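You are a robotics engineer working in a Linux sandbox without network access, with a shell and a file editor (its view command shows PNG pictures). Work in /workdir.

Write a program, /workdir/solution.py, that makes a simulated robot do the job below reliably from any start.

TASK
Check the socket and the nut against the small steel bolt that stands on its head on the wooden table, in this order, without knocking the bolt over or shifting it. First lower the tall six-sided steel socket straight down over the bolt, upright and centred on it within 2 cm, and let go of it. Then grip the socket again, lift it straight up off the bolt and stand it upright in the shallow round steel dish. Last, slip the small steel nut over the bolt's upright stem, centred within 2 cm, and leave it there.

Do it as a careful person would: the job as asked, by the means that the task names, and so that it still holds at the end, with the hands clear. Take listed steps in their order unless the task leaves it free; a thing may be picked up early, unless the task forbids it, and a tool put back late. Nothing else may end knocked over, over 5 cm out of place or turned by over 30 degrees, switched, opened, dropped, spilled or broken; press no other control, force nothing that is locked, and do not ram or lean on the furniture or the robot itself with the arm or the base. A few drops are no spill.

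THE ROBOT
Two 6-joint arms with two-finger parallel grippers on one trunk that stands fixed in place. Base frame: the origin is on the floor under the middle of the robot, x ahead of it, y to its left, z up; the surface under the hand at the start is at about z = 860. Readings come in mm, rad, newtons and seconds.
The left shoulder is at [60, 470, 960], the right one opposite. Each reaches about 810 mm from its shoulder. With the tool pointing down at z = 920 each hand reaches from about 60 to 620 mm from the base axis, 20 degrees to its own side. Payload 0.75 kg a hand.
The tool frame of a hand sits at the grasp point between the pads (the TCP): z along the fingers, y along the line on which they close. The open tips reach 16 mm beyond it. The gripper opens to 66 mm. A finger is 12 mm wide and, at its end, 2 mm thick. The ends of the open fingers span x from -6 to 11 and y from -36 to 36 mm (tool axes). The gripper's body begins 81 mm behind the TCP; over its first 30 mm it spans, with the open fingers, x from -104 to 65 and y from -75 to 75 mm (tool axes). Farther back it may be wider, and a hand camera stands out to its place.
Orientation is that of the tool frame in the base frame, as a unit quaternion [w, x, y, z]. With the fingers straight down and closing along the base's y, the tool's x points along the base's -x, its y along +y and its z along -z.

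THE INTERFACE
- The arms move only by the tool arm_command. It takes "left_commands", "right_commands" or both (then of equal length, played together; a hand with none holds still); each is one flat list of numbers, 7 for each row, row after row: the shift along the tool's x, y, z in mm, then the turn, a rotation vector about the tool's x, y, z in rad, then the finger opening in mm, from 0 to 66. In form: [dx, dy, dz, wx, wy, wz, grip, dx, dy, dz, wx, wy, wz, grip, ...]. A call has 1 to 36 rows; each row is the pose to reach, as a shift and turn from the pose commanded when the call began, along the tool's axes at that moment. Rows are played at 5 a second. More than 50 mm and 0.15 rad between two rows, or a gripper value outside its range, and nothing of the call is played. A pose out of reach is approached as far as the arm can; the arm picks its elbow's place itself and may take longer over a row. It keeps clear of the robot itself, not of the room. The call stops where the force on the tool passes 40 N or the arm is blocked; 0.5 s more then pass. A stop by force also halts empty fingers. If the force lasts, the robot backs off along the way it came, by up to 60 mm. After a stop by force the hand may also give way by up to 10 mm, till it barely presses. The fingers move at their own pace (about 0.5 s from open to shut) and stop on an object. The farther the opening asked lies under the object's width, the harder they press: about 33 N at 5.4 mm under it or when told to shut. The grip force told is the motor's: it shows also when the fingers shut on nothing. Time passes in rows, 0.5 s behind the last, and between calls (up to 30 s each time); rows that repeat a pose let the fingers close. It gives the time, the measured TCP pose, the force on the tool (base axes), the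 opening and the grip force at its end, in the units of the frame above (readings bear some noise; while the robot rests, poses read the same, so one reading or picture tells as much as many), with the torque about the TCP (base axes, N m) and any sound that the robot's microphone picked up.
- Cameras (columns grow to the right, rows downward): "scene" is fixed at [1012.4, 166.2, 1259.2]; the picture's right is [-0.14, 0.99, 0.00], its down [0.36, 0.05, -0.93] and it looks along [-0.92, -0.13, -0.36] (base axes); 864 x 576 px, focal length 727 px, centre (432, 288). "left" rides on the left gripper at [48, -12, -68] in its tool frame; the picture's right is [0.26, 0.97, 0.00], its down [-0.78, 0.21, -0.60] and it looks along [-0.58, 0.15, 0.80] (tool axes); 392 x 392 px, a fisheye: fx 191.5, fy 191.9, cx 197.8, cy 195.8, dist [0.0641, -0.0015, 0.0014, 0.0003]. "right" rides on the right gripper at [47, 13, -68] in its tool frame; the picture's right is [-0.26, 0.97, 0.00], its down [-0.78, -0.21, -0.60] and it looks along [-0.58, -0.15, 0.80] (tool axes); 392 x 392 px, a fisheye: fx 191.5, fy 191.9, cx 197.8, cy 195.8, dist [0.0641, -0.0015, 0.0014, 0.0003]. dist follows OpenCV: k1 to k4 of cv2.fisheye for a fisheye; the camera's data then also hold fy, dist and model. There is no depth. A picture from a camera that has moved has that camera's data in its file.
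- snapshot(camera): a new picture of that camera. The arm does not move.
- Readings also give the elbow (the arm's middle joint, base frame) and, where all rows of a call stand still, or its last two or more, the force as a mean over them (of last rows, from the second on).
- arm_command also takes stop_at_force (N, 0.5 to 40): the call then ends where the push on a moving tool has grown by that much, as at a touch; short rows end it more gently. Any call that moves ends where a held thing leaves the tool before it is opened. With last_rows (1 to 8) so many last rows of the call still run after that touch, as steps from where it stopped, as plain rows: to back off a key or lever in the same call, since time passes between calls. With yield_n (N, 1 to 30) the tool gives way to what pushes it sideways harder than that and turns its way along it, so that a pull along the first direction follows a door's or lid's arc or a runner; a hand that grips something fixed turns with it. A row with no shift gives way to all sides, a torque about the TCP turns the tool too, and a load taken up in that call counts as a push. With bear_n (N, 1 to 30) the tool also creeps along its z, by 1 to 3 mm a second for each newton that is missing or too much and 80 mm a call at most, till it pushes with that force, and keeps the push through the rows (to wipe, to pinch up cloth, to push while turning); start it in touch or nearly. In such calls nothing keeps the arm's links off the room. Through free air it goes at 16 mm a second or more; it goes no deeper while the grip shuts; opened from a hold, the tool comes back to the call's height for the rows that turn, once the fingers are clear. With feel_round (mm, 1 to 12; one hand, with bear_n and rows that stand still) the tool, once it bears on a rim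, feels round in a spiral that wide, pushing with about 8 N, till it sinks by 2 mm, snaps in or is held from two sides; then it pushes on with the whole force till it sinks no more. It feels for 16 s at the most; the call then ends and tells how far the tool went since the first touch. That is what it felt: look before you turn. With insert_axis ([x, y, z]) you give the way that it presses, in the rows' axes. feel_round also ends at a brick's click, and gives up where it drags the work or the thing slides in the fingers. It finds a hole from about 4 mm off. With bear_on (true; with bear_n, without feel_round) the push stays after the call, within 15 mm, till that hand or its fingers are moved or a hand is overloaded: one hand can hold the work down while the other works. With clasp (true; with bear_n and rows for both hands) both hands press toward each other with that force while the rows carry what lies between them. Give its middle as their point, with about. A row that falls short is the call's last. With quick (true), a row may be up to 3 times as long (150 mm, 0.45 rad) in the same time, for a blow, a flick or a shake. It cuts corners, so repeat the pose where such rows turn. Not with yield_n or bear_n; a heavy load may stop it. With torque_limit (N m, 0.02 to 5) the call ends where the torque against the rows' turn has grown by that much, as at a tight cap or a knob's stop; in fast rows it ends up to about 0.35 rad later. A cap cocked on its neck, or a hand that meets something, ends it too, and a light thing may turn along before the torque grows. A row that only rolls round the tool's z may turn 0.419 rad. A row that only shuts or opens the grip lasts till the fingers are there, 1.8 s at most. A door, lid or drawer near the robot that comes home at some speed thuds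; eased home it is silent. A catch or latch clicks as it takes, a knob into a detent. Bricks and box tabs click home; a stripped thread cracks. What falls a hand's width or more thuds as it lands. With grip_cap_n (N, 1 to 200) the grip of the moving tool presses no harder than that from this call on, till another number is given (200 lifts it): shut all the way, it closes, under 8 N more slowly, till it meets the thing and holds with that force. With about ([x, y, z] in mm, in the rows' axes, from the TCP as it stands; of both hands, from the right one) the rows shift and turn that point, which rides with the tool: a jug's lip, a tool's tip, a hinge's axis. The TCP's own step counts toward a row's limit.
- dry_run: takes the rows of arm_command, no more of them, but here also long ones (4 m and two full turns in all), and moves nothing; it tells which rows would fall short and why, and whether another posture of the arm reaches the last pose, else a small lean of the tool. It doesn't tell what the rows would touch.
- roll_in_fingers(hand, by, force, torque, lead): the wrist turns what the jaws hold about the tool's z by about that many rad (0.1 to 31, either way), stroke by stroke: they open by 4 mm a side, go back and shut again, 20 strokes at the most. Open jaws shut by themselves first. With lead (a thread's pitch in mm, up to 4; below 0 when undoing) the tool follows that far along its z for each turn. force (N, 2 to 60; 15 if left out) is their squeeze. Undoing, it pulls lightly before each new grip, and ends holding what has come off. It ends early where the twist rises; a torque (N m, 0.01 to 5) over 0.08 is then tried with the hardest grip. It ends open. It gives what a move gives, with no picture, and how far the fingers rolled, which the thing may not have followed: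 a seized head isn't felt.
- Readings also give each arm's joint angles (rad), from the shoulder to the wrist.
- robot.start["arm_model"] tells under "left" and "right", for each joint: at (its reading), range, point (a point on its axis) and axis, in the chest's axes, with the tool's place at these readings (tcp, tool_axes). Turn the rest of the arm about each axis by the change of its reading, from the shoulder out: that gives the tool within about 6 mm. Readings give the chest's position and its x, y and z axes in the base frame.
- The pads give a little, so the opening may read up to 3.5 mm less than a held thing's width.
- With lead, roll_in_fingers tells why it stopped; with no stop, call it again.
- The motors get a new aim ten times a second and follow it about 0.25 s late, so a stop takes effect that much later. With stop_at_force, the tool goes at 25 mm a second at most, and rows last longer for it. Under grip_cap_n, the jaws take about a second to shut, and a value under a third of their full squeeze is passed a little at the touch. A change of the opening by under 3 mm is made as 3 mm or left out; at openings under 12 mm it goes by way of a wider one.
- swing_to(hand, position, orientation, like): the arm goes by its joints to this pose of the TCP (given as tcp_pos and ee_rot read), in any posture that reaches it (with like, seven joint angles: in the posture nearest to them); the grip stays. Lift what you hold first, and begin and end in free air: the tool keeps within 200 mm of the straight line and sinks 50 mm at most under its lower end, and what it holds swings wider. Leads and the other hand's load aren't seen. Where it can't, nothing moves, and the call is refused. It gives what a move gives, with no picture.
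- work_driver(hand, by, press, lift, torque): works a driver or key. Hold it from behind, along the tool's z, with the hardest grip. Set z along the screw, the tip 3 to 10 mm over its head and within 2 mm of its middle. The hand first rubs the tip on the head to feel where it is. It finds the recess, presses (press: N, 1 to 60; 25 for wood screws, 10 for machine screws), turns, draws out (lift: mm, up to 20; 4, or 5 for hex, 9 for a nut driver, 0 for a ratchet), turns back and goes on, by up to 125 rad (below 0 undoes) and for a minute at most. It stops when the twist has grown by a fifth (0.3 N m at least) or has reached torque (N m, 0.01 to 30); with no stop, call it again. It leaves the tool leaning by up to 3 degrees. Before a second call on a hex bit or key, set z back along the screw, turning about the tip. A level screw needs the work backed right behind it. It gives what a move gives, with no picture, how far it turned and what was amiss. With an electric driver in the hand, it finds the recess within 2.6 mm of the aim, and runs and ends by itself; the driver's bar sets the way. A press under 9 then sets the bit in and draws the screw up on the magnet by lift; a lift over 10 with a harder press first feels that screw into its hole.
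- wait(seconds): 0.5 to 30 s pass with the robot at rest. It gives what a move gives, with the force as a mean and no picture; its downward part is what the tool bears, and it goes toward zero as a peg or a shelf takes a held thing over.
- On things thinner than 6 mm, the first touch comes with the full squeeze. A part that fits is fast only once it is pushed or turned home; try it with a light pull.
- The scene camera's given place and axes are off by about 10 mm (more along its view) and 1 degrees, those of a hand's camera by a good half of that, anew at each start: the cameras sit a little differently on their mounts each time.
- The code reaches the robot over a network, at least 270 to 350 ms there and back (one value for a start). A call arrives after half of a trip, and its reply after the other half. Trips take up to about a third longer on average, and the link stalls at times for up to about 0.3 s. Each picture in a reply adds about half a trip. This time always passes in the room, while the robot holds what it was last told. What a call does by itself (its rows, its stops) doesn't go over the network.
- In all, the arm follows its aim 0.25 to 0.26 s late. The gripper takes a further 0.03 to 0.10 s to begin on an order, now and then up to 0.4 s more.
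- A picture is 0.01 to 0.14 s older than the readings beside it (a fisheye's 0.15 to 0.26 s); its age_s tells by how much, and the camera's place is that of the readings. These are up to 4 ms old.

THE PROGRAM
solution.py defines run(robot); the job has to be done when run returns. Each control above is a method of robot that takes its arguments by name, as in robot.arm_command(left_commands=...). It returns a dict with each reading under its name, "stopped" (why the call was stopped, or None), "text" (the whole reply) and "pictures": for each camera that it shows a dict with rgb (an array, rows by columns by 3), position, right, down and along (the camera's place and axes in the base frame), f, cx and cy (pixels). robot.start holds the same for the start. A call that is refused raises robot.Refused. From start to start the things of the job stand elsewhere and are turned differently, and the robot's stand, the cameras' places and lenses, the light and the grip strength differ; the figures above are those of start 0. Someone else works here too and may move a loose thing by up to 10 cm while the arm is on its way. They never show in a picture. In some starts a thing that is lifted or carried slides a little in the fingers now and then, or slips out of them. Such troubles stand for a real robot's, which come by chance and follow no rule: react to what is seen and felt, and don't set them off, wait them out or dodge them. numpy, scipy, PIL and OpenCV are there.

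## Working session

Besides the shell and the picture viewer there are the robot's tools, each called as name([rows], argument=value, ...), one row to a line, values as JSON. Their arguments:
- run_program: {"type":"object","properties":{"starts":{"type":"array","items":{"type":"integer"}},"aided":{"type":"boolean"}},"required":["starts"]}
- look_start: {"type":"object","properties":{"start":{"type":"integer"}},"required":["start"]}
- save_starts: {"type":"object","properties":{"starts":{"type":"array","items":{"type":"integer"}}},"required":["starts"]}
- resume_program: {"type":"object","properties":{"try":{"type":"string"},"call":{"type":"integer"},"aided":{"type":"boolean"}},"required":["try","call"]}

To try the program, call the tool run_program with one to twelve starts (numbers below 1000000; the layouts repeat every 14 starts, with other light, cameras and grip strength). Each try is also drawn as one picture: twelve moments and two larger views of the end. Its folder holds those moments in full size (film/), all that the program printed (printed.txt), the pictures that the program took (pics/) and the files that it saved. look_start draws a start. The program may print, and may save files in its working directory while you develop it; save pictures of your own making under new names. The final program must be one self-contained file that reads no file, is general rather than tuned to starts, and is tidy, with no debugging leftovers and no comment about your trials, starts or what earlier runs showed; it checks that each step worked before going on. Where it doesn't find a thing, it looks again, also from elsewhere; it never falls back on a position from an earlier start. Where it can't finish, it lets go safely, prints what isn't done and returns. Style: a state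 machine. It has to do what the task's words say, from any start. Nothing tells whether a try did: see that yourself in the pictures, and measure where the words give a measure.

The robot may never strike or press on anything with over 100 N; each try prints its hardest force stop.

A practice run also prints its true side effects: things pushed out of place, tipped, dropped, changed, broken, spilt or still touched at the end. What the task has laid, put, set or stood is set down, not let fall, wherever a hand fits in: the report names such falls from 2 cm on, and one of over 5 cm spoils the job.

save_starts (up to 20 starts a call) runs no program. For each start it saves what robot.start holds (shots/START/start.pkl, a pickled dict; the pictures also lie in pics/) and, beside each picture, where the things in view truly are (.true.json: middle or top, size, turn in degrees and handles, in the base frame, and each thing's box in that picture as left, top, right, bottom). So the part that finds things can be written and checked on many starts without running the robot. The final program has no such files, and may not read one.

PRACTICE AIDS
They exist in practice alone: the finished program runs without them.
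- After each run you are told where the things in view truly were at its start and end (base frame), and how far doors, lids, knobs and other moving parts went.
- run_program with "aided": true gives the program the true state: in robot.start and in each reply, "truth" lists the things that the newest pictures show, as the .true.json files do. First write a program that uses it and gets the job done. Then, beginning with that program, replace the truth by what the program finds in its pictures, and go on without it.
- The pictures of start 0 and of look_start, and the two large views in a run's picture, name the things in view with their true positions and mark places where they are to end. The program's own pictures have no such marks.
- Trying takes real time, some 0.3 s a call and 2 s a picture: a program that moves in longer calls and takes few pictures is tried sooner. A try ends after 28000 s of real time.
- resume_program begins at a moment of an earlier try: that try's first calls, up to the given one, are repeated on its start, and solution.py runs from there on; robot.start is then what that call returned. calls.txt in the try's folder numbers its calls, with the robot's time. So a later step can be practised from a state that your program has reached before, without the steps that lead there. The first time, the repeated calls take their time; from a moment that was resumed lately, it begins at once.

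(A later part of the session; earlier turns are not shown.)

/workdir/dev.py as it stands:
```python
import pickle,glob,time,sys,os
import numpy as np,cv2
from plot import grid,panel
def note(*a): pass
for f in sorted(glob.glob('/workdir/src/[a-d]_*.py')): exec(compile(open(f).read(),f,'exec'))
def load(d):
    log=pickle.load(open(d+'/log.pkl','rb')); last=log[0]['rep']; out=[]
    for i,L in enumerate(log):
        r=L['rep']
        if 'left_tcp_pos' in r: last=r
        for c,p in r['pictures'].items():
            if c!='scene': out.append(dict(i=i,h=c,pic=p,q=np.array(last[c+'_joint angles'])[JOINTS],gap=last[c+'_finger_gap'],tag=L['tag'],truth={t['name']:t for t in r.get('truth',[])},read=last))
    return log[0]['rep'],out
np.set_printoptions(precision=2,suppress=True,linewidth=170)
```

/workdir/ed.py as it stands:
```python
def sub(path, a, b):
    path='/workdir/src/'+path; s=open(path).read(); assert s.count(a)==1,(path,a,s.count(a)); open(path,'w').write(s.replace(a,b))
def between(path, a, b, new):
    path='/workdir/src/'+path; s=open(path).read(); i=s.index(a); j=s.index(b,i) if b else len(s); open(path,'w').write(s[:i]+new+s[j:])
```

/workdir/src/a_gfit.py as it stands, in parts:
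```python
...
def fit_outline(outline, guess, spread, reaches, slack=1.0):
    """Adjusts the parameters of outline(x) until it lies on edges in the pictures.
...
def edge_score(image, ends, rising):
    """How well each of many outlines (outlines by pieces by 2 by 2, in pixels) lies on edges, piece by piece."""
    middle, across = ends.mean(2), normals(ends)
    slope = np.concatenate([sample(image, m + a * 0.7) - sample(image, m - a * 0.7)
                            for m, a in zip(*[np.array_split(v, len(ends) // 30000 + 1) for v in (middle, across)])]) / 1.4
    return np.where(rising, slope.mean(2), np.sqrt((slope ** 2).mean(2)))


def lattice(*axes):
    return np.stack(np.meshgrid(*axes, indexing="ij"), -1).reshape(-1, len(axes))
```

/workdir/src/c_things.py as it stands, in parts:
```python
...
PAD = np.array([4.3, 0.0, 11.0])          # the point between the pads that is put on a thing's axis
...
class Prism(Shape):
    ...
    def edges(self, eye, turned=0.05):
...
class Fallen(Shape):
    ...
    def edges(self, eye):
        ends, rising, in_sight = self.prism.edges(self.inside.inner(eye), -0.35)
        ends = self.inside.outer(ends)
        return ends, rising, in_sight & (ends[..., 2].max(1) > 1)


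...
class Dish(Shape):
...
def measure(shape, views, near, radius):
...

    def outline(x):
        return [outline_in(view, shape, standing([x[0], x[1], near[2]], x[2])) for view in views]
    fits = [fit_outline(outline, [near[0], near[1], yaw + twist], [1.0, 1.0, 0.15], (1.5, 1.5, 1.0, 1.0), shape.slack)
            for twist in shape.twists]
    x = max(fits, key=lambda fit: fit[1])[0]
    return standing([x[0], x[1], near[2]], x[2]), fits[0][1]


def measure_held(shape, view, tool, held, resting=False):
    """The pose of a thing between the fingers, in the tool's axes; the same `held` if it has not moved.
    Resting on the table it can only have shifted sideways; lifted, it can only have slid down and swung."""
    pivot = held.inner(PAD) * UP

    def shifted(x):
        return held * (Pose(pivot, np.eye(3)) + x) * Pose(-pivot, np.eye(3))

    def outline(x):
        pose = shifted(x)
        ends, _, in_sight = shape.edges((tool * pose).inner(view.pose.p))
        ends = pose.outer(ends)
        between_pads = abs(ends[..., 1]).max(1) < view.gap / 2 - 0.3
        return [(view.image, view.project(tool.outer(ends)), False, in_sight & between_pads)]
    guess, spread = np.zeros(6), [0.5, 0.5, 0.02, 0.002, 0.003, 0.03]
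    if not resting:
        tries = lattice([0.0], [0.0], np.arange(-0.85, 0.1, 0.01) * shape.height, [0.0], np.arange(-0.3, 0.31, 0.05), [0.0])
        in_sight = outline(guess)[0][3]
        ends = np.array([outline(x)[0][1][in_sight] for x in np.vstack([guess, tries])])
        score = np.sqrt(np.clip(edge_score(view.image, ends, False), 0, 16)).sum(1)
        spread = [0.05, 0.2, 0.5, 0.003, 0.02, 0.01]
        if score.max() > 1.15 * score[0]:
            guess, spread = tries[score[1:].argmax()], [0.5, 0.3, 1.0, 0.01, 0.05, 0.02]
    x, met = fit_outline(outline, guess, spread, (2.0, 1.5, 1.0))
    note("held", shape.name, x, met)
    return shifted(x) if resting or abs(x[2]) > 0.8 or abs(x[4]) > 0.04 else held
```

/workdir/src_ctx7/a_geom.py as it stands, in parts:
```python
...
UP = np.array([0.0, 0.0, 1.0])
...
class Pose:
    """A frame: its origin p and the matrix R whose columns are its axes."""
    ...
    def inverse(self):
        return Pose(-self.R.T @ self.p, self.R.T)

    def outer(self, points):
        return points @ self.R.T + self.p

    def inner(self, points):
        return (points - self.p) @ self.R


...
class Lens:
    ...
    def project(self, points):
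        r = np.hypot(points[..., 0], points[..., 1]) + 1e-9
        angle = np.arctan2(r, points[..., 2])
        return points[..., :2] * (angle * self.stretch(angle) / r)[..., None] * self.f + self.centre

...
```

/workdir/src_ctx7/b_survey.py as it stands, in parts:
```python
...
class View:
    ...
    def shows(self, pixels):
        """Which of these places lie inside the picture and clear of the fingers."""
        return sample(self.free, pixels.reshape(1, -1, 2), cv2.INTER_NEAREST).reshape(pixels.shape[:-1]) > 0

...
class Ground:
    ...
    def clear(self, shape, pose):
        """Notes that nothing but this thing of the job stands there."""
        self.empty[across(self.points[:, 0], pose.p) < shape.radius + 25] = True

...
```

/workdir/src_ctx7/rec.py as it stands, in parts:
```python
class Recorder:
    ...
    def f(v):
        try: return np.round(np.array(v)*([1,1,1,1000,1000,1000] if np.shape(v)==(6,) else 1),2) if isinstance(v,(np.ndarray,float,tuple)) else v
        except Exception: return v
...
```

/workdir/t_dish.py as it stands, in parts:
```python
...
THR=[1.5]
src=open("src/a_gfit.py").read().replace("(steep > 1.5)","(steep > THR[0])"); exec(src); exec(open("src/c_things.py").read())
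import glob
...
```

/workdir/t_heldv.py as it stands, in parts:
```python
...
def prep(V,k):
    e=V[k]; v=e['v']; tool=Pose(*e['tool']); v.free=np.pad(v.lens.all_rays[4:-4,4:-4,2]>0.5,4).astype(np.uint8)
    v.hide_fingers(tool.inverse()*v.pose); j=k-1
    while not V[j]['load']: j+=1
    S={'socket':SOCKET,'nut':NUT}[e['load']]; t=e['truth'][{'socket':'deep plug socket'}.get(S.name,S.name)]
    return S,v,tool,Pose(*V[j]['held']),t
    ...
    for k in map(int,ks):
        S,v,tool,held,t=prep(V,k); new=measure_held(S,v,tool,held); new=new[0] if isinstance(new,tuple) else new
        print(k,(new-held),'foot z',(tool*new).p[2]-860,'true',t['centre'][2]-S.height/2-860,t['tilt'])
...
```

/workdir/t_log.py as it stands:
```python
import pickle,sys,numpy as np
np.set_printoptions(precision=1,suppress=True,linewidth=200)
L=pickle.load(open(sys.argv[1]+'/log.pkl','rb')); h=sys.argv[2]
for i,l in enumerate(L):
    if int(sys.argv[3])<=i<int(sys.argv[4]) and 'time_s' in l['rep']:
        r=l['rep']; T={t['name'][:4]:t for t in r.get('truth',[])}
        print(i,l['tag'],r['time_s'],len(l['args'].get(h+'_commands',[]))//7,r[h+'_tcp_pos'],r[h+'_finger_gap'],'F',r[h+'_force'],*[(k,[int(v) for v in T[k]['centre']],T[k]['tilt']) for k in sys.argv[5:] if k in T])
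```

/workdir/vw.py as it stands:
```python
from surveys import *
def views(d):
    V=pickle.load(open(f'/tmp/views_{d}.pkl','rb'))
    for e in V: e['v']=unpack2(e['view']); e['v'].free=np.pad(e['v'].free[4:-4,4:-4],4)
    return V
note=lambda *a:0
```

View /workdir/pics/a.png

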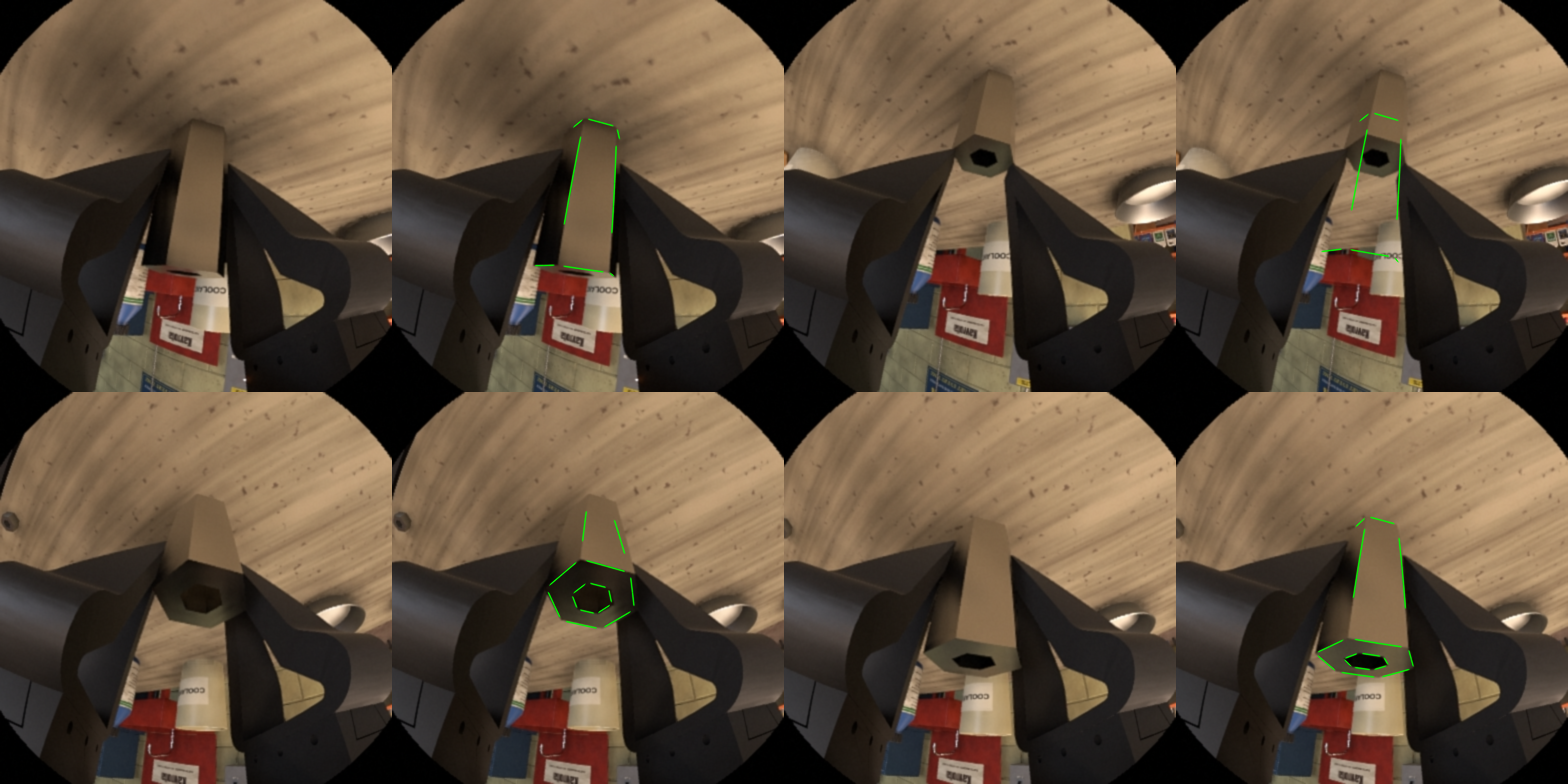

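```bash
cd /workdir && python - <<'EOF'
from ed import *
C='c_things.py'
between(C,'    def outline(x):\n        pose = shifted(x)',None,'''    def outline(x):
        pose = shifted(x)
        ends, _, in_sight = shape.edges((tool * pose).inner(view.pose.p))
        ends = pose.outer(ends)
        between_pads = abs(ends[..., 1]).max(1) < view.gap / 2 - 0.3
        return [(view.image, view.project(tool.outer(ends)), False, in_sight & between_pads)]

    def fit(guess, spread):
        return fit_outline(outline, guess, spread, (2.0, 1.5, 1.0))
    if resting:
        return shifted(fit(np.zeros(6), [0.5, 0.5, 0.02, 0.002, 0.003, 0.03])[0])
    slides = np.arange(-0.9, 0.1, 0.01) * shape.height - min(pivot[2] - shape.height, 0) * 0
    tries = lattice([0.0], [0.0], slides, [0.0], np.arange(-0.3, 0.31, 0.05), [0.0])
    _, ends, _, in_sight = map(np.array, zip(*[(0, *outline(x)[0][1:]) for x in tries]))
    score = (in_sight * (np.sqrt(np.clip(edge_score(view.image, ends, False), 0, 16)) - 1.5)).sum(1)
    x, met = fit(np.zeros(6), [0.05, 0.2, 0.5, 0.003, 0.02, 0.01])
    slid, slid_met = fit(tries[score.argmax()], [0.5, 0.3, 1.0, 0.01, 0.05, 0.02])
    note("held", shape.name, x, met, slid, slid_met)
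    if slid_met > met + 0.1:
        x = slid
    return shifted(x) if abs(x[2]) > 0.8 or abs(x[4]) > 0.04 else held
''')
EOF
cat > t_heldb.py <<'EOF'
from t_heldv import *
import dev,vw,unp
LOG=[]
measure_held.__globals__['note']=lambda *a:LOG.append(a)
for d in sys.argv[1:]:
    V=views(d); t0=time.time(); n=0; mets={'socket':[],'nut':[]}
    for k,e in enumerate(V):
        if e['load'] and V[k-1]['load']:
            S,v,tool,held,t=prep(V,k); new=measure_held(S,v,tool,held); _,_,x,m,y,m2=LOG[-1]; n+=1
            err=(tool*new).p[2]-(t['centre'][2]-S.height/2); was=Pose(*e['held']); mets[S.name].append(max(m,m2))
            if new is not held or abs(err)>2.5 or not np.allclose(was.p,held.p): print(d,k,S.name,'new %.1f %.2f'%((new-held)[2],(new-held)[4]),'run %.1f %.2f'%((was-held)[2],(was-held)[4]),'| stay %.1f %.2f %.2f'%(x[2],x[4],m),'slid %.1f %.2f %.2f'%(y[2],y[4],m2),'| z err %.1f'%err)
    print(d,n,'%.2fs'%((time.time()-t0)/n),{k:np.sort(m)[:4] for k,m in mets.items()})
EOF
python t_heldb.py 030_start25 030_start22 029_start13 029_start15 & python t_heldb.py 029_start6 029_start18 029_start23 > /tmp/o2; wait; cat /tmp/o2
```

```text
030_start25 21 socket new 16.7 -0.09 run 16.6 -0.09 | stay 0.0 -0.01 0.20 slid -16.7 -0.09 0.33 | z err -2.3
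030_start25 23 socket new 1.8 -0.07 run 1.9 -0.07 | stay -0.2 0.00 0.27 slid -1.7 -0.07 0.59 | z err -2.9
030_start25 24 socket new 0.0 0.00 run 0.0 0.00 | stay 0.0 -0.00 0.59 slid 0.9 0.01 0.64 | z err -2.8
030_start25 36 socket new 4.6 0.00 run 4.6 0.00 | stay 0.2 -0.01 0.52 slid -4.7 0.00 0.96 | z err 0.0
030_start25 49 socket new 47.3 -0.01 run 4.7 -0.00 | stay -0.2 0.01 0.38 slid -52.1 -0.01 0.76 | z err -1.8
030_start25 50 socket new 0.0 0.00 run -2.6 -0.08 | stay 0.3 0.02 0.33 slid -1.9 -0.01 0.35 | z err 33.7
030_start25 51 socket new 0.0 0.00 run -1.1 0.19 | stay -0.1 0.02 0.21 slid -17.9 -0.29 0.30 | z err 18.7
030_start25 52 socket new 0.0 0.00 run 0.0 0.00 | stay -0.6 -0.01 0.44 slid 0.4 -0.11 0.47 | z err 17.4
030_start25 53 socket new 0.0 0.00 run 6.6 0.02 | stay 0.2 0.00 0.25 slid -7.5 -0.05 0.33 | z err 16.2
030_start25 54 socket new 0.0 0.00 run 16.1 0.26 | stay -0.5 -0.00 0.33 slid -24.4 0.08 0.32 | z err 14.2
030_start25 55 socket new -10.3 0.32 run -10.3 0.32 | stay -0.1 0.00 0.31 slid -4.3 0.32 0.50 | z err -6.9
030_start25 18 0.35s {'socket': array([0.3 , 0.33, 0.33, 0.33]), 'nut': array([], dtype=float64)}
030_start22 38 socket new 3.0 -0.05 run 2.9 -0.04 | stay 0.5 -0.02 0.50 slid -3.0 -0.05 0.81 | z err 0.7
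030_start22 40 socket new -1.6 -0.15 run 0.0 0.00 | stay 0.4 0.00 0.44 slid 5.0 -0.16 0.62 | z err 30.2
030_start22 41 socket new 0.0 0.00 run -10.5 0.33 | stay -0.6 0.01 0.44 slid 4.9 0.33 0.44 | z err 24.4
030_start22 42 socket new -0.4 0.14 run -0.6 0.04 | stay -0.2 0.03 0.50 slid -5.0 0.14 0.69 | z err 25.7
030_start22 43 socket new 0.0 0.00 run 0.0 0.00 | stay -0.7 0.02 0.50 slid 3.0 0.01 0.50 | z err 29.9
030_start22 44 socket new -0.8 -0.04 run -1.1 0.02 | stay 0.2 0.03 0.31 slid 4.2 -0.04 0.56 | z err 39.8
030_start22 45 socket new -0.7 0.22 run -0.7 0.22 | stay -0.6 0.04 0.31 slid -7.8 0.22 0.59 | z err 33.6
030_start22 46 socket new 0.0 0.00 run 0.0 0.00 | stay -0.2 -0.00 0.59 slid 3.2 0.23 0.38 | z err 33.4
030_start22 47 socket new -3.2 0.31 run -3.6 0.32 | stay -0.0 -0.01 0.29 slid -29.5 0.31 0.69 | z err -5.3
030_start22 48 socket new 0.0 0.00 run -1.6 0.05 | stay 0.1 0.01 0.62 slid 0.5 0.11 0.52 | z err -4.9
030_start22 19 0.35s {'socket': array([0.44, 0.5 , 0.56, 0.59]), 'nut': array([], dtype=float64)}
029_start13 40 socket new 23.9 -0.01 run 23.9 -0.01 | stay 0.4 -0.02 0.50 slid -26.9 -0.01 0.92 | z err 0.0
029_start13 72 nut new 1.3 0.02 run 1.3 0.02 | stay -1.8 0.01 0.84 slid -1.4 0.02 0.95 | z err 0.7
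029_start13 32 0.35s {'socket': array([0.76, 0.8 , 0.84, 0.84]), 'nut': array([0.83, 0.84, 0.84, 0.88])}
029_start15 23 socket new 44.6 0.01 run 44.6 0.01 | stay -0.2 0.02 0.35 slid -45.6 0.01 0.96 | z err -0.3
029_start15 65 nut new 2.0 0.02 run 2.5 0.02 | stay -2.0 0.02 0.85 slid -2.5 0.02 0.80 | z err 0.0
029_start15 77 nut new 1.1 -0.03 run 1.1 -0.03 | stay -0.9 0.03 0.70 slid -1.1 -0.03 0.80 | z err 0.4
029_start15 25 0.34s {'socket': array([0.88, 0.92, 0.94, 0.96]), 'nut': array([0.7 , 0.75, 0.75, 0.8 ])}
029_start6 77 nut new -0.2 0.06 run -0.1 0.09 | stay 0.1 -0.00 0.42 slid -1.3 0.06 0.58 | z err -0.3
029_start6 28 0.35s {'socket': array([0.88, 0.94, 0.94, 0.94]), 'nut': array([0.42, 0.58, 0.58, 0.75])}
029_start18 61 nut new 1.0 -0.02 run 0.0 0.00 | stay -1.0 -0.02 0.84 slid -0.7 -0.02 0.89 | z err -0.3
029_start18 62 nut new 1.2 -0.02 run 1.3 -0.04 | stay -1.2 -0.02 0.84 slid -1.2 -0.04 0.84 | z err -0.5
029_start18 86 nut new 1.6 -0.01 run 1.7 -0.01 | stay -1.6 -0.01 0.84 slid -1.8 -0.01 0.89 | z err 0.3
029_start18 38 0.35s {'socket': array([0.88, 0.88, 0.94, 0.94]), 'nut': array([0.74, 0.79, 0.79, 0.84])}
029_start23 22 socket new 2.1 0.00 run 2.2 0.00 | stay 0.3 -0.01 0.52 slid -2.2 0.00 0.84 | z err 0.4
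029_start23 111 nut new 2.2 -0.05 run 2.2 -0.05 | stay -1.7 0.01 0.70 slid -2.2 -0.05 0.84 | z err -0.7
029_start23 142 nut new 0.0 0.00 run -0.4 0.00 | stay 0.3 0.01 0.95 slid 0.3 0.02 0.95 | z err -0.8
029_start23 143 nut new 1.6 0.01 run 2.0 0.02 | stay -1.7 0.01 0.95 slid -2.0 0.02 0.90 | z err 0.4
029_start23 155 nut new 1.2 -0.01 run 1.0 -0.01 | stay -1.2 -0.01 0.90 slid -1.1 -0.01 0.85 | z err 0.1
029_start23 83 0.33s {'socket': array([0.84, 0.88, 0.92, 0.94]), 'nut': array([0.7, 0.8, 0.8, 0.8])}
```

```bash
cd /workdir && python t_heldv.py 030_start22 40 41 && cp pics/a.png pics/b.png && python t_heldv.py 030_start25 21 22 && python -c "
import cv2,numpy as np
cv2.imwrite('pics/a.png',np.vstack([cv2.imread('pics/b.png'),cv2.imread('pics/a.png')]))"; python t_log.py runs/030_start22 right 124 131 deep | cut -c1-150;  python t_log.py runs/030_start25 left 44 55 deep | cut -c1-150
```

```text
40 [-5.58 -0.82 -1.59  0.03 -0.15 -0.01] foot z 30.154684589886415 true 0.0 0
41 [0. 0. 0. 0. 0. 0.] foot z 24.422846723615066 true 0.0 1
21 [ 1.39 -0.01 16.65  0.01 -0.09  0.  ] foot z -2.3349147683156843 true 0.0 0
22 [0. 0. 0. 0. 0. 0.] foot z 14.888539565065003 true 17.0 1
125 bring 265.1 19 [338.6, -152.1, 980.3] 26.9 F [-3.2, 1.2, -4.6] ('deep', [337, -144, 977], 5)
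126 bring 268.6 13 [353.7, -137.7, 919.4] 27.1 F [-3.1, -3.4, 2.1] ('deep', [348, -130, 892], 0)
128 bring 272.7 7 [335.7, -149.6, 919.4] 27.1 F [1.0, 0.9, -0.5] ('deep', [330, -142, 892], 0)
129 bring 275.0 7 [351.5, -128.0, 919.3] 27.1 F [0.3, 1.6, 9.4] ('deep', [345, -120, 892], 1)
44 take 93.0 3 [313.0, 171.7, 894.5] 26.6 F [4.7, -7.1, -5.3] ('deep', [310, 169, 900], 1)
45 take 94.9 5 [313.4, 171.5, 899.4] 26.6 F [-1.1, -0.1, -4.4] ('deep', [310, 168, 904], 0)
47 bring 99.5 11 [342.8, 120.0, 901.4] 26.9 F [3.5, -6.0, 1.6] ('deep', [334, 123, 892], 0)
49 bring 103.0 6 [341.7, 121.2, 913.9] 26.9 F [-5.8, 5.9, -7.5] ('deep', [333, 125, 905], 1)
50 bring 104.8 5 [342.9, 120.2, 918.3] 26.9 F [-0.8, 0.3, -6.2] ('deep', [334, 123, 909], 1)
52 bring 108.4 6 [357.0, 110.2, 919.6] 26.9 F [-2.9, 3.4, -2.6] ('deep', [348, 114, 911], 1)
53 bring 110.6 7 [356.2, 109.9, 948.0] 26.9 F [-0.7, 1.9, -6.3] ('deep', [347, 114, 938], 2)
```

View /workdir/pics/a.png

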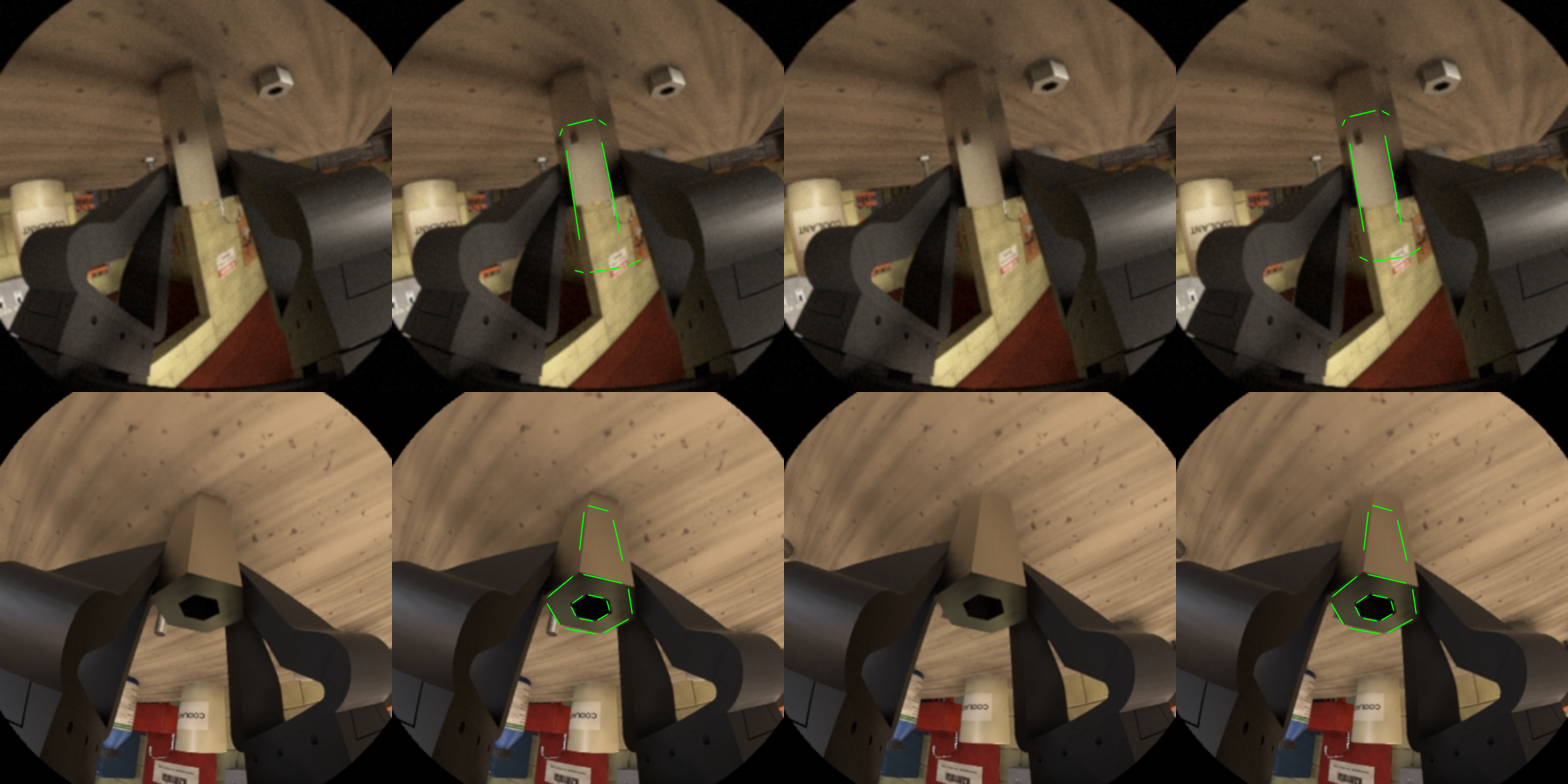

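```bash
cd /workdir && python - <<'EOF'
from ed import *
C='c_things.py'
between(C,'def measure_held',None,'''class Hold:
    """A thing between the fingers, seen in one view. Poses are in the tool's axes; x is a change of the pose `held`."""

    def __init__(self, shape, view, tool, held):
        self.shape, self.view, self.tool, self.held = shape, view, tool, held
        self.pivot = Pose(held.inner(PAD) * UP, np.eye(3))

    def pose(self, x):
        return self.held * (self.pivot + x) * self.pivot.inverse()

    def outline(self, x, shifts=np.zeros(3)):
        pose = self.pose(x)
        ends, _, in_sight = self.shape.edges((self.tool * pose).inner(self.view.pose.p))
        ends = pose.outer(ends) + shifts @ self.held.R.T
        between_pads = abs(ends[..., 1]).max(-1) < self.view.gap / 2 - 0.3
        ends = self.view.project(self.tool.outer(ends))
        return [(self.view.image, ends, False, in_sight & (between_pads | self.view.shows(ends).all(-1)))]

    def fit(self, guess, spread):
        return fit_outline(self.outline, guess, spread, (2.0, 1.5, 1.0))

    def resting(self):
        """Its pose just after the grip, which can only have shifted it over the table."""
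        return self.pose(self.fit(np.zeros(6), [0.5, 0.5, 0.02, 0.002, 0.003, 0.03])[0])

    def slides(self):
        """For each stretch of the way down between the pads, the slide and swing that suit the picture best."""
        size = self.shape.height
        shifts = lattice(np.linspace(-0.1, 0.1, 13) * size, [0.0], np.linspace(0, 0.09, 8) * size)
        for drop in np.arange(-0.9, 0.05, 0.1) * size:
            found = []
            for swing in np.arange(-0.3, 0.31, 0.05):
                x = np.array([0, 0, drop, 0, swing, 0])
                image, ends, _, in_sight = self.outline(x, shifts[:, None, None])[0]
                score = (in_sight * (np.sqrt(np.clip(edge_score(image, ends, False), 0, 16)) - 1.5)).sum(1)
                found.append((score.max(), x + np.r_[shifts[score.argmax()], 0, 0, 0]))
            yield max(found, key=first)

    def lifted(self):
        """Its pose now, the same `held` if it has not moved, and the share of its outline that is seen there."""
        x, met = self.fit(np.zeros(6), [0.05, 0.2, 0.5, 0.003, 0.02, 0.01])
        note("held", self.shape.name, x, met)
        needed = met + 0.1
        for _, guess in sorted(self.slides(), key=first)[-4:] if met < 0.85 else []:
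            slid, slid_met = self.fit(guess, [1.0, 0.5, 1.0, 0.02, 0.05, 0.03])
            note("held", self.shape.name, slid, slid_met, "slid")
            if slid_met > needed:
                x, met, needed = slid, slid_met, slid_met
        return self.pose(x) if abs(x[[0, 2]]).max() > 0.8 or abs(x[4]) > 0.04 else self.held, met
''')
EOF
cat > t_heldb.py <<'EOF'
from t_heldv import *
LOG=[]
Hold.lifted.__globals__['note']=lambda *a:LOG.append(a)
for d in sys.argv[1:]:
    V=views(d); t0=time.time(); n=0; mets={'socket':[],'nut':[]}
    for k,e in enumerate(V):
        if e['load'] and not V[k-1]['load']: held=Pose(*e['held'])
        elif e['load']:
            S,v,tool,_,t=prep(V,k); LOG.clear(); new,met=Hold(S,v,tool,held).lifted(); n+=1
            err=(tool*new).p-(np.array(t['centre'])-[0,0,S.height/2]); mets[S.name].append(met)
            if new is not held or abs(err[2])>2.5: print(d,k,S.name,'new %.1f %.2f met %.2f'%((new-held)[2],(new-held)[4],met),'|',*['%.1f(%.2f)'%(a[2][2],a[3]) for a in LOG],'| z err %.1f'%err[2],'tilt %.0f/%d'%(np.degrees(np.arccos((tool*new).R[2,2])),t['tilt']))
            held=new
    print(d,n,'%.2fs'%((time.time()-t0)/n),{k:np.sort(m)[:4] for k,m in mets.items()})
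EOF
sed -i 's/new=measure_held(S,v,tool,held); new=new\[0\] if isinstance(new,tuple) else new/new=Hold(S,v,tool,held).lifted()[0]/' t_heldv.py
python t_heldb.py 030_start25 030_start22 029_start13 029_start15 & python t_heldb.py 029_start6 029_start18 029_start23 > /tmp/o2; wait; cat /tmp/o2
```

```text
030_start25 21 socket new 13.4 -0.00 met 0.76 | 0.0(0.20) -5.6(0.33) -12.7(0.39) -20.8(0.34) -14.8(0.76) | z err -0.5 tilt 0/0
030_start25 22 socket new -1.0 0.01 met 0.88 | -0.0(0.68) -14.9(0.36) -6.6(0.52) 0.5(0.84) 0.7(0.88) | z err 0.4 tilt 1/1
030_start25 23 socket new 2.2 -0.07 met 1.00 | 0.3(0.32) -14.3(0.50) -9.8(0.32) -1.3(0.70) -1.8(1.00) | z err -0.5 tilt 2/2
030_start25 36 socket new 4.6 0.00 met 0.96 | 0.3(0.52) -15.0(0.56) -5.5(0.65) 1.8(0.50) -4.7(0.96) | z err 0.0 tilt 0/0
030_start25 49 socket new 45.3 0.01 met 0.88 | -0.4(0.41) -7.5(0.38) 2.0(0.44) -51.0(0.88) -50.9(0.88) | z err -0.8 tilt 1/1
030_start25 50 socket new 11.3 -0.10 met 0.56 | -0.4(0.28) -13.9(0.32) -7.1(0.56) -3.3(0.38) 2.7(0.50) | z err -18.6 tilt 9/32
030_start25 51 socket new -18.6 0.32 met 0.29 | -0.1(0.12) -35.0(0.17) -54.3(0.24) -42.5(0.17) 5.0(0.29) | z err -32.1 tilt 13/77
030_start25 52 socket new -6.4 0.10 met 0.42 | 0.5(0.21) 0.1(0.37) -51.1(0.35) -54.2(0.26) 3.8(0.42) | z err -27.5 tilt 18/78
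030_start25 53 socket new 0.0 0.00 met 0.37 | 0.0(0.37) -51.6(0.15) -51.0(0.19) -0.3(0.38) -0.8(0.38) | z err -26.1 tilt 24/82
030_start25 54 socket new 0.0 0.00 met 0.27 | 0.3(0.27) -37.7(0.33) -7.5(0.28) -5.0(0.31) -0.0(0.22) | z err -25.0 tilt 13/70
030_start25 55 socket new 12.3 0.32 met 0.35 | 0.3(0.19) -35.2(0.35) 0.9(0.19) -8.0(0.28) -2.4(0.26) | z err -52.6 tilt 31/70
030_start25 18 0.27s {'socket': array([0.27, 0.29, 0.35, 0.37]), 'nut': array([], dtype=float64)}
030_start22 38 socket new 3.0 -0.04 met 0.83 | 0.6(0.44) -20.0(0.53) -0.5(0.56) -6.4(0.56) -3.0(0.83) | z err 0.7 tilt 2/2
030_start22 40 socket new -2.2 -0.31 met 0.71 | 0.4(0.44) -6.9(0.56) -13.6(0.56) 5.8(0.71) -2.5(0.56) | z err 31.8 tilt 22/0
030_start22 41 socket new 0.2 -0.04 met 0.56 | 0.2(0.56) -13.8(0.61) -9.2(0.50) -0.9(0.44) -0.1(0.44) | z err 32.0 tilt 25/1
030_start22 42 socket new 0.0 0.00 met 0.62 | 0.1(0.62) -13.0(0.56) -8.0(0.33) -0.3(0.56) -0.6(0.56) | z err 31.9 tilt 25/1
030_start22 43 socket new 0.0 0.00 met 0.44 | 0.3(0.44) -14.9(0.44) -8.6(0.50) -1.7(0.52) 0.2(0.52) | z err 31.9 tilt 24/1
030_start22 44 socket new 23.6 0.26 met 0.81 | -0.1(0.31) -8.9(0.67) -32.3(0.60) -39.3(0.38) -33.6(0.81) | z err 3.5 tilt 9/1
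030_start22 45 socket new 3.1 -0.04 met 0.62 | -0.7(0.44) -22.4(0.48) -6.7(0.50) -0.3(0.54) -0.4(0.62) | z err 3.8 tilt 11/1
030_start22 46 socket new -0.7 -0.01 met 0.69 | 0.2(0.50) -28.7(0.48) -6.1(0.40) 0.4(0.69) -2.2(0.50) | z err 4.1 tilt 12/1
030_start22 47 socket new 0.0 0.00 met 0.50 | -0.4(0.50) -13.9(0.56) 2.9(0.50) -6.8(0.44) -4.4(0.38) | z err 13.6 tilt 47/36
030_start22 48 socket new 2.1 -0.14 met 0.62 | -0.4(0.50) -16.3(0.58) -7.7(0.42) 2.5(0.62) -4.9(0.44) | z err 20.4 tilt 54/35
030_start22 19 0.37s {'socket': array([0.44, 0.5 , 0.56, 0.62]), 'nut': array([], dtype=float64)}
029_start13 40 socket new 23.9 -0.01 met 0.92 | 0.2(0.53) -18.4(0.68) 1.2(0.60) -26.4(0.80) -26.9(0.92) | z err 0.0 tilt 0/0
029_start13 68 nut new -1.1 0.04 met 0.95 | 0.1(0.84) 0.2(0.84) 0.6(0.89) 0.5(0.84) 0.9(0.95) | z err 0.9 tilt 2/0
029_start13 72 nut new 1.9 -0.02 met 0.95 | -1.9(0.95) | z err 1.2 tilt 2/1
029_start13 32 0.10s {'socket': array([0.78, 0.81, 0.85, 0.85]), 'nut': array([0.82, 0.88, 0.89, 0.89])}
029_start15 23 socket new 44.5 0.01 met 0.96 | -0.2(0.35) -1.9(0.46) 5.1(0.44) -45.5(0.96) -45.5(0.96) | z err -0.2 tilt 0/0
029_start15 65 nut new 2.0 0.02 met 0.85 | -2.0(0.85) | z err 0.0 tilt 1/0
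029_start15 77 nut new 0.9 -0.03 met 0.80 | -0.9(0.70) -0.9(0.75) -1.1(0.75) -0.9(0.80) -1.0(0.75) | z err 0.6 tilt 2/3
029_start15 25 0.09s {'socket': array([0.88, 0.92, 0.94, 0.96]), 'nut': array([0.7 , 0.75, 0.75, 0.75])}
029_start6 77 nut new -2.1 0.02 met 0.92 | 0.2(0.50) 0.5(0.55) -1.2(0.75) -0.4(0.92) -0.7(0.83) | z err 0.6 tilt 1/1
029_start6 28 0.07s {'socket': array([0.89, 0.89, 0.89, 0.94]), 'nut': array([0.75, 0.75, 0.75, 0.83])}
029_start18 61 nut new 1.0 -0.02 met 0.84 | -1.0(0.84) -0.8(0.84) -0.4(0.84) -0.7(0.89) -0.6(0.84) | z err -0.3 tilt 1/3
029_start18 86 nut new 1.6 -0.01 met 0.84 | -1.6(0.84) -1.9(0.89) -1.7(0.89) -1.7(0.89) -1.6(0.89) | z err 0.3 tilt 2/1
029_start18 38 0.14s {'socket': array([0.83, 0.88, 0.88, 0.94]), 'nut': array([0.68, 0.79, 0.79, 0.79])}
029_start23 22 socket new 2.1 0.00 met 0.84 | 0.3(0.52) -15.3(0.33) -7.9(0.48) -1.3(0.72) -2.2(0.84) | z err 0.4 tilt 0/0
029_start23 111 nut new 1.9 -0.04 met 0.89 | -1.7(0.70) -2.6(0.84) -1.9(0.89) -1.3(0.89) -1.3(0.89) | z err -0.4 tilt 3/3
029_start23 143 nut new 1.6 0.01 met 0.95 | -1.6(0.95) | z err 0.1 tilt 0/1
029_start23 155 nut new 1.2 -0.01 met 0.90 | -1.2(0.90) | z err 0.1 tilt 0/1
029_start23 83 0.05s {'socket': array([0.84, 0.88, 0.92, 0.92]), 'nut': array([0.7 , 0.75, 0.8 , 0.8 ])}
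```

```bash
cd /workdir && python - <<'EOF'
from ed import *
C='c_things.py'
between(C,'    def slides(self):',None,'''    def best_near(self, x, depth):
        """The score and the change, near x and up to `depth` higher, that suit the picture best."""
        shifts = lattice(np.linspace(-0.1, 0.1, 13) * self.shape.height, [0.0], np.linspace(0, depth, 8))
        image, ends, _, in_sight = self.outline(x, shifts[:, None, None])[0]
        score = (in_sight * (np.sqrt(np.clip(edge_score(image, ends, False), 0, 16)) - 1.5)).sum(1)
        return score.max(), x + np.r_[shifts[score.argmax()], 0, 0, 0]

    def slides(self):
        """For each stretch of the way down between the pads, the likeliest slide and swing."""
        size = self.shape.height
        for drop in np.arange(-0.9, 0.05, 0.1) * size:
            found = [self.best_near(np.array([0, 0, drop, 0, swing, 0]), 0.09 * size) for swing in np.arange(-0.3, 0.31, 0.05)]
            yield max(found, key=first)[1]

    def landed(self, floor):
        """The change by which it would have come to stand on the floor."""
        pose = self.tool * self.held
        drop = floor - pose.p[2] + self.pivot.p[2] * (1 - pose.R[2, 2])
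        return self.best_near(np.array([0, 0, drop - 1, 0, -np.arcsin(pose.R[2, 0]), 0]), 2.0)[1]

    def lifted(self, floor):
        """Its pose now, the same `held` if it has not moved, and the share of its outline that is seen there."""
        x, met = self.fit(np.zeros(6), [0.05, 0.2, 0.5, 0.003, 0.02, 0.01])
        note("held", self.shape.name, x, met)
        if met < 0.72:
            fits = [(met + 0.12, x, met)]
            for bonus, guess in [(0.15, self.landed(floor))] + [(0.0, guess) for guess in self.slides()]:
                x, met = self.fit(guess, [1.0, 0.5, 1.0, 0.02, 0.05, 0.03])
                if -0.9 * self.shape.height < x[2] and (self.tool * self.pose(x)).p[2] > floor - 3:
                    fits.append((met + bonus - abs(x[4]) / 2, x, met))
                    note("held", self.shape.name, x, met, bonus)
            _, x, met = max(fits, key=first)
        return self.pose(x) if abs(x[[0, 2]]).max() > 0.8 or abs(x[4]) > 0.04 else self.held, met
''')
EOF
sed -i 's/\.lifted()/.lifted(860.0)/' t_heldv.py t_heldb.py; sed -i "s/if new is not held or abs(err\[2\])>2.5:/if (new is not held or abs(err[2])>2.5) and t['tilt']<20:/" t_heldb.py
python t_heldb.py 030_start25 030_start22 029_start13 029_start15 & python t_heldb.py 029_start6 029_start18 029_start23 > /tmp/o2; wait; cat /tmp/o2
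```

```text
030_start25 21 socket new 13.4 -0.00 met 0.76 | 0.0(0.20) -14.8(0.76) -14.8(0.76) -12.7(0.39) -5.6(0.33) 5.3(0.26) | z err -0.5 tilt 0/0
030_start25 22 socket new -1.0 0.01 met 0.92 | -0.0(0.68) -17.0(0.52) -15.0(0.40) -6.3(0.52) 0.6(0.84) 0.7(0.92) | z err 0.4 tilt 1/1
030_start25 23 socket new 2.2 -0.07 met 0.96 | 0.3(0.32) -47.6(0.19) -44.8(0.33) -40.0(0.29) -31.9(0.36) -29.3(0.41) -23.6(0.50) -15.9(0.50) -9.9(0.27) -1.8(0.96) 0.0(0.39) | z err -0.5 tilt 2/2
030_start25 36 socket new 4.6 0.00 met 0.96 | 0.3(0.52) -46.5(0.24) -48.2(0.35) -39.2(0.27) -34.0(0.23) -27.9(0.32) -22.5(0.44) -15.0(0.56) -5.5(0.65) -4.7(0.96) 1.8(0.50) | z err 0.0 tilt 0/0
030_start25 49 socket new 45.3 0.01 met 0.88 | -0.4(0.41) -51.0(0.88) -51.0(0.88) -50.9(0.88) -44.4(0.52) -37.1(0.65) -28.2(0.48) -20.7(0.55) -14.1(0.50) -7.5(0.38) -6.6(0.33) 2.0(0.44) | z err -0.7 tilt 1/1
030_start25 18 0.38s {'socket': array([0.32, 0.38, 0.48, 0.56]), 'nut': array([], dtype=float64)}
030_start22 38 socket new 3.0 -0.04 met 0.83 | 0.6(0.44) -46.6(0.23) -41.5(0.38) -32.1(0.56) -27.3(0.62) -20.0(0.53) -19.1(0.50) -6.4(0.56) -3.0(0.83) -0.5(0.56) | z err 0.7 tilt 2/2
030_start22 40 socket new 14.4 -0.06 met 0.75 | 0.4(0.44) -23.1(0.75) -26.1(0.62) -25.2(0.69) -13.6(0.56) -6.9(0.56) -2.5(0.56) 5.8(0.71) | z err 1.7 tilt 7/0
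030_start22 42 socket new -5.0 0.21 met 0.75 | 0.2(0.44) -2.3(0.42) -1.5(0.75) 0.4(0.50) | z err -0.3 tilt 4/1
030_start22 43 socket new 0.2 0.07 met 0.71 | -0.3(0.69) -0.7(0.71) -1.5(0.56) 0.7(0.75) | z err -0.7 tilt 8/1
030_start22 44 socket new 0.0 0.00 met 0.69 | -0.1(0.69) -6.5(0.50) -7.1(0.59) -2.9(0.88) 2.7(0.65) | z err 5.4 tilt 9/1
030_start22 45 socket new 1.2 0.02 met 0.67 | 0.2(0.50) -54.4(0.45) -45.3(0.72) -42.0(0.50) -34.1(0.40) -32.3(0.31) -19.8(0.56) -17.5(0.69) -7.1(0.50) -2.9(0.56) 0.9(0.67) | z err 6.3 tilt 10/1
030_start22 46 socket new 8.7 -0.22 met 0.81 | 0.2(0.56) -54.0(0.45) -45.1(0.56) -40.5(0.39) -33.9(0.47) -27.5(0.50) -20.1(0.69) -16.9(0.50) -7.0(0.50) -5.2(0.81) 0.2(0.50) | z err 0.9 tilt 3/1
030_start22 19 0.27s {'socket': array([0.62, 0.67, 0.69, 0.7 ]), 'nut': array([], dtype=float64)}
029_start13 40 socket new 23.9 -0.01 met 0.92 | 0.2(0.53) -45.0(0.40) -46.0(0.40) -38.7(0.50) -31.4(0.58) -26.9(0.92) -26.4(0.80) -18.4(0.68) -7.7(0.65) -0.6(0.41) 1.2(0.60) | z err 0.0 tilt 0/0
029_start13 72 nut new 1.8 0.01 met 0.84 | -1.8(0.84) | z err 0.3 tilt 1/1
029_start13 32 0.03s {'socket': array([0.78, 0.81, 0.85, 0.85]), 'nut': array([0.74, 0.79, 0.82, 0.82])}
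029_start15 23 socket new 44.5 0.01 met 0.96 | -0.2(0.35) -45.5(0.96) -45.5(0.96) -45.5(0.96) -34.1(0.45) -32.0(0.58) -22.4(0.46) -18.9(0.50) -11.5(0.42) -1.9(0.46) 5.1(0.44) | z err -0.2 tilt 0/0
029_start15 65 nut new 2.0 0.02 met 0.85 | -2.0(0.85) | z err 0.0 tilt 1/0
029_start15 77 nut new 0.8 0.03 met 0.70 | -0.9(0.70) -7.6(0.56) -7.2(0.50) -5.9(0.55) -5.7(0.50) -1.2(0.70) -1.2(0.75) -1.1(0.75) -1.0(0.75) -0.9(0.80) -0.9(0.75) | z err 0.6 tilt 2/3
029_start15 78 nut new 0.6 -0.05 met 0.65 | -0.5(0.65) -6.6(0.44) -6.3(0.33) -6.1(0.39) -4.4(0.50) -1.4(0.63) -0.3(0.70) -0.2(0.70) -0.1(0.70) -0.0(0.75) | z err -0.8 tilt 1/3
029_start15 25 0.08s {'socket': array([0.88, 0.92, 0.94, 0.96]), 'nut': array([0.65, 0.7 , 0.7 , 0.75])}
029_start6 77 nut new -2.1 0.02 met 0.92 | 0.2(0.50) -6.1(0.42) -8.2(0.57) -8.0(0.52) -6.3(0.42) -4.5(0.47) -4.5(0.50) -2.8(0.63) -1.2(0.75) -0.7(0.83) -0.4(0.92) 0.5(0.55) | z err 0.6 tilt 1/1
029_start6 28 0.03s {'socket': array([0.89, 0.89, 0.89, 0.94]), 'nut': array([0.75, 0.75, 0.75, 0.83])}
029_start18 61 nut new 1.0 -0.02 met 0.84 | -1.0(0.84) | z err -0.3 tilt 1/3
029_start18 86 nut new 1.6 -0.01 met 0.84 | -1.6(0.84) | z err 0.3 tilt 2/1
029_start18 38 0.02s {'socket': array([0.83, 0.88, 0.88, 0.94]), 'nut': array([0.68, 0.79, 0.79, 0.79])}
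029_start23 22 socket new 2.1 0.00 met 0.84 | 0.3(0.52) -45.4(0.24) -45.8(0.29) -39.8(0.40) -33.3(0.23) -28.0(0.32) -19.9(0.38) -15.3(0.33) -7.9(0.48) -2.2(0.84) -1.3(0.72) | z err 0.4 tilt 0/0
029_start23 111 nut new 1.2 -0.03 met 0.89 | -1.7(0.70) -7.3(0.50) -7.0(0.50) -3.8(0.58) -2.7(0.84) -2.6(0.84) -1.9(0.89) -1.3(0.89) -1.3(0.89) -1.3(0.75) | z err 0.2 tilt 2/3
029_start23 143 nut new 1.6 0.01 met 0.95 | -1.6(0.95) | z err 0.1 tilt 0/1
029_start23 155 nut new 1.2 -0.01 met 0.90 | -1.2(0.90) | z err 0.1 tilt 0/1
029_start23 83 0.03s {'socket': array([0.84, 0.88, 0.92, 0.92]), 'nut': array([0.7 , 0.75, 0.8 , 0.8 ])}
```

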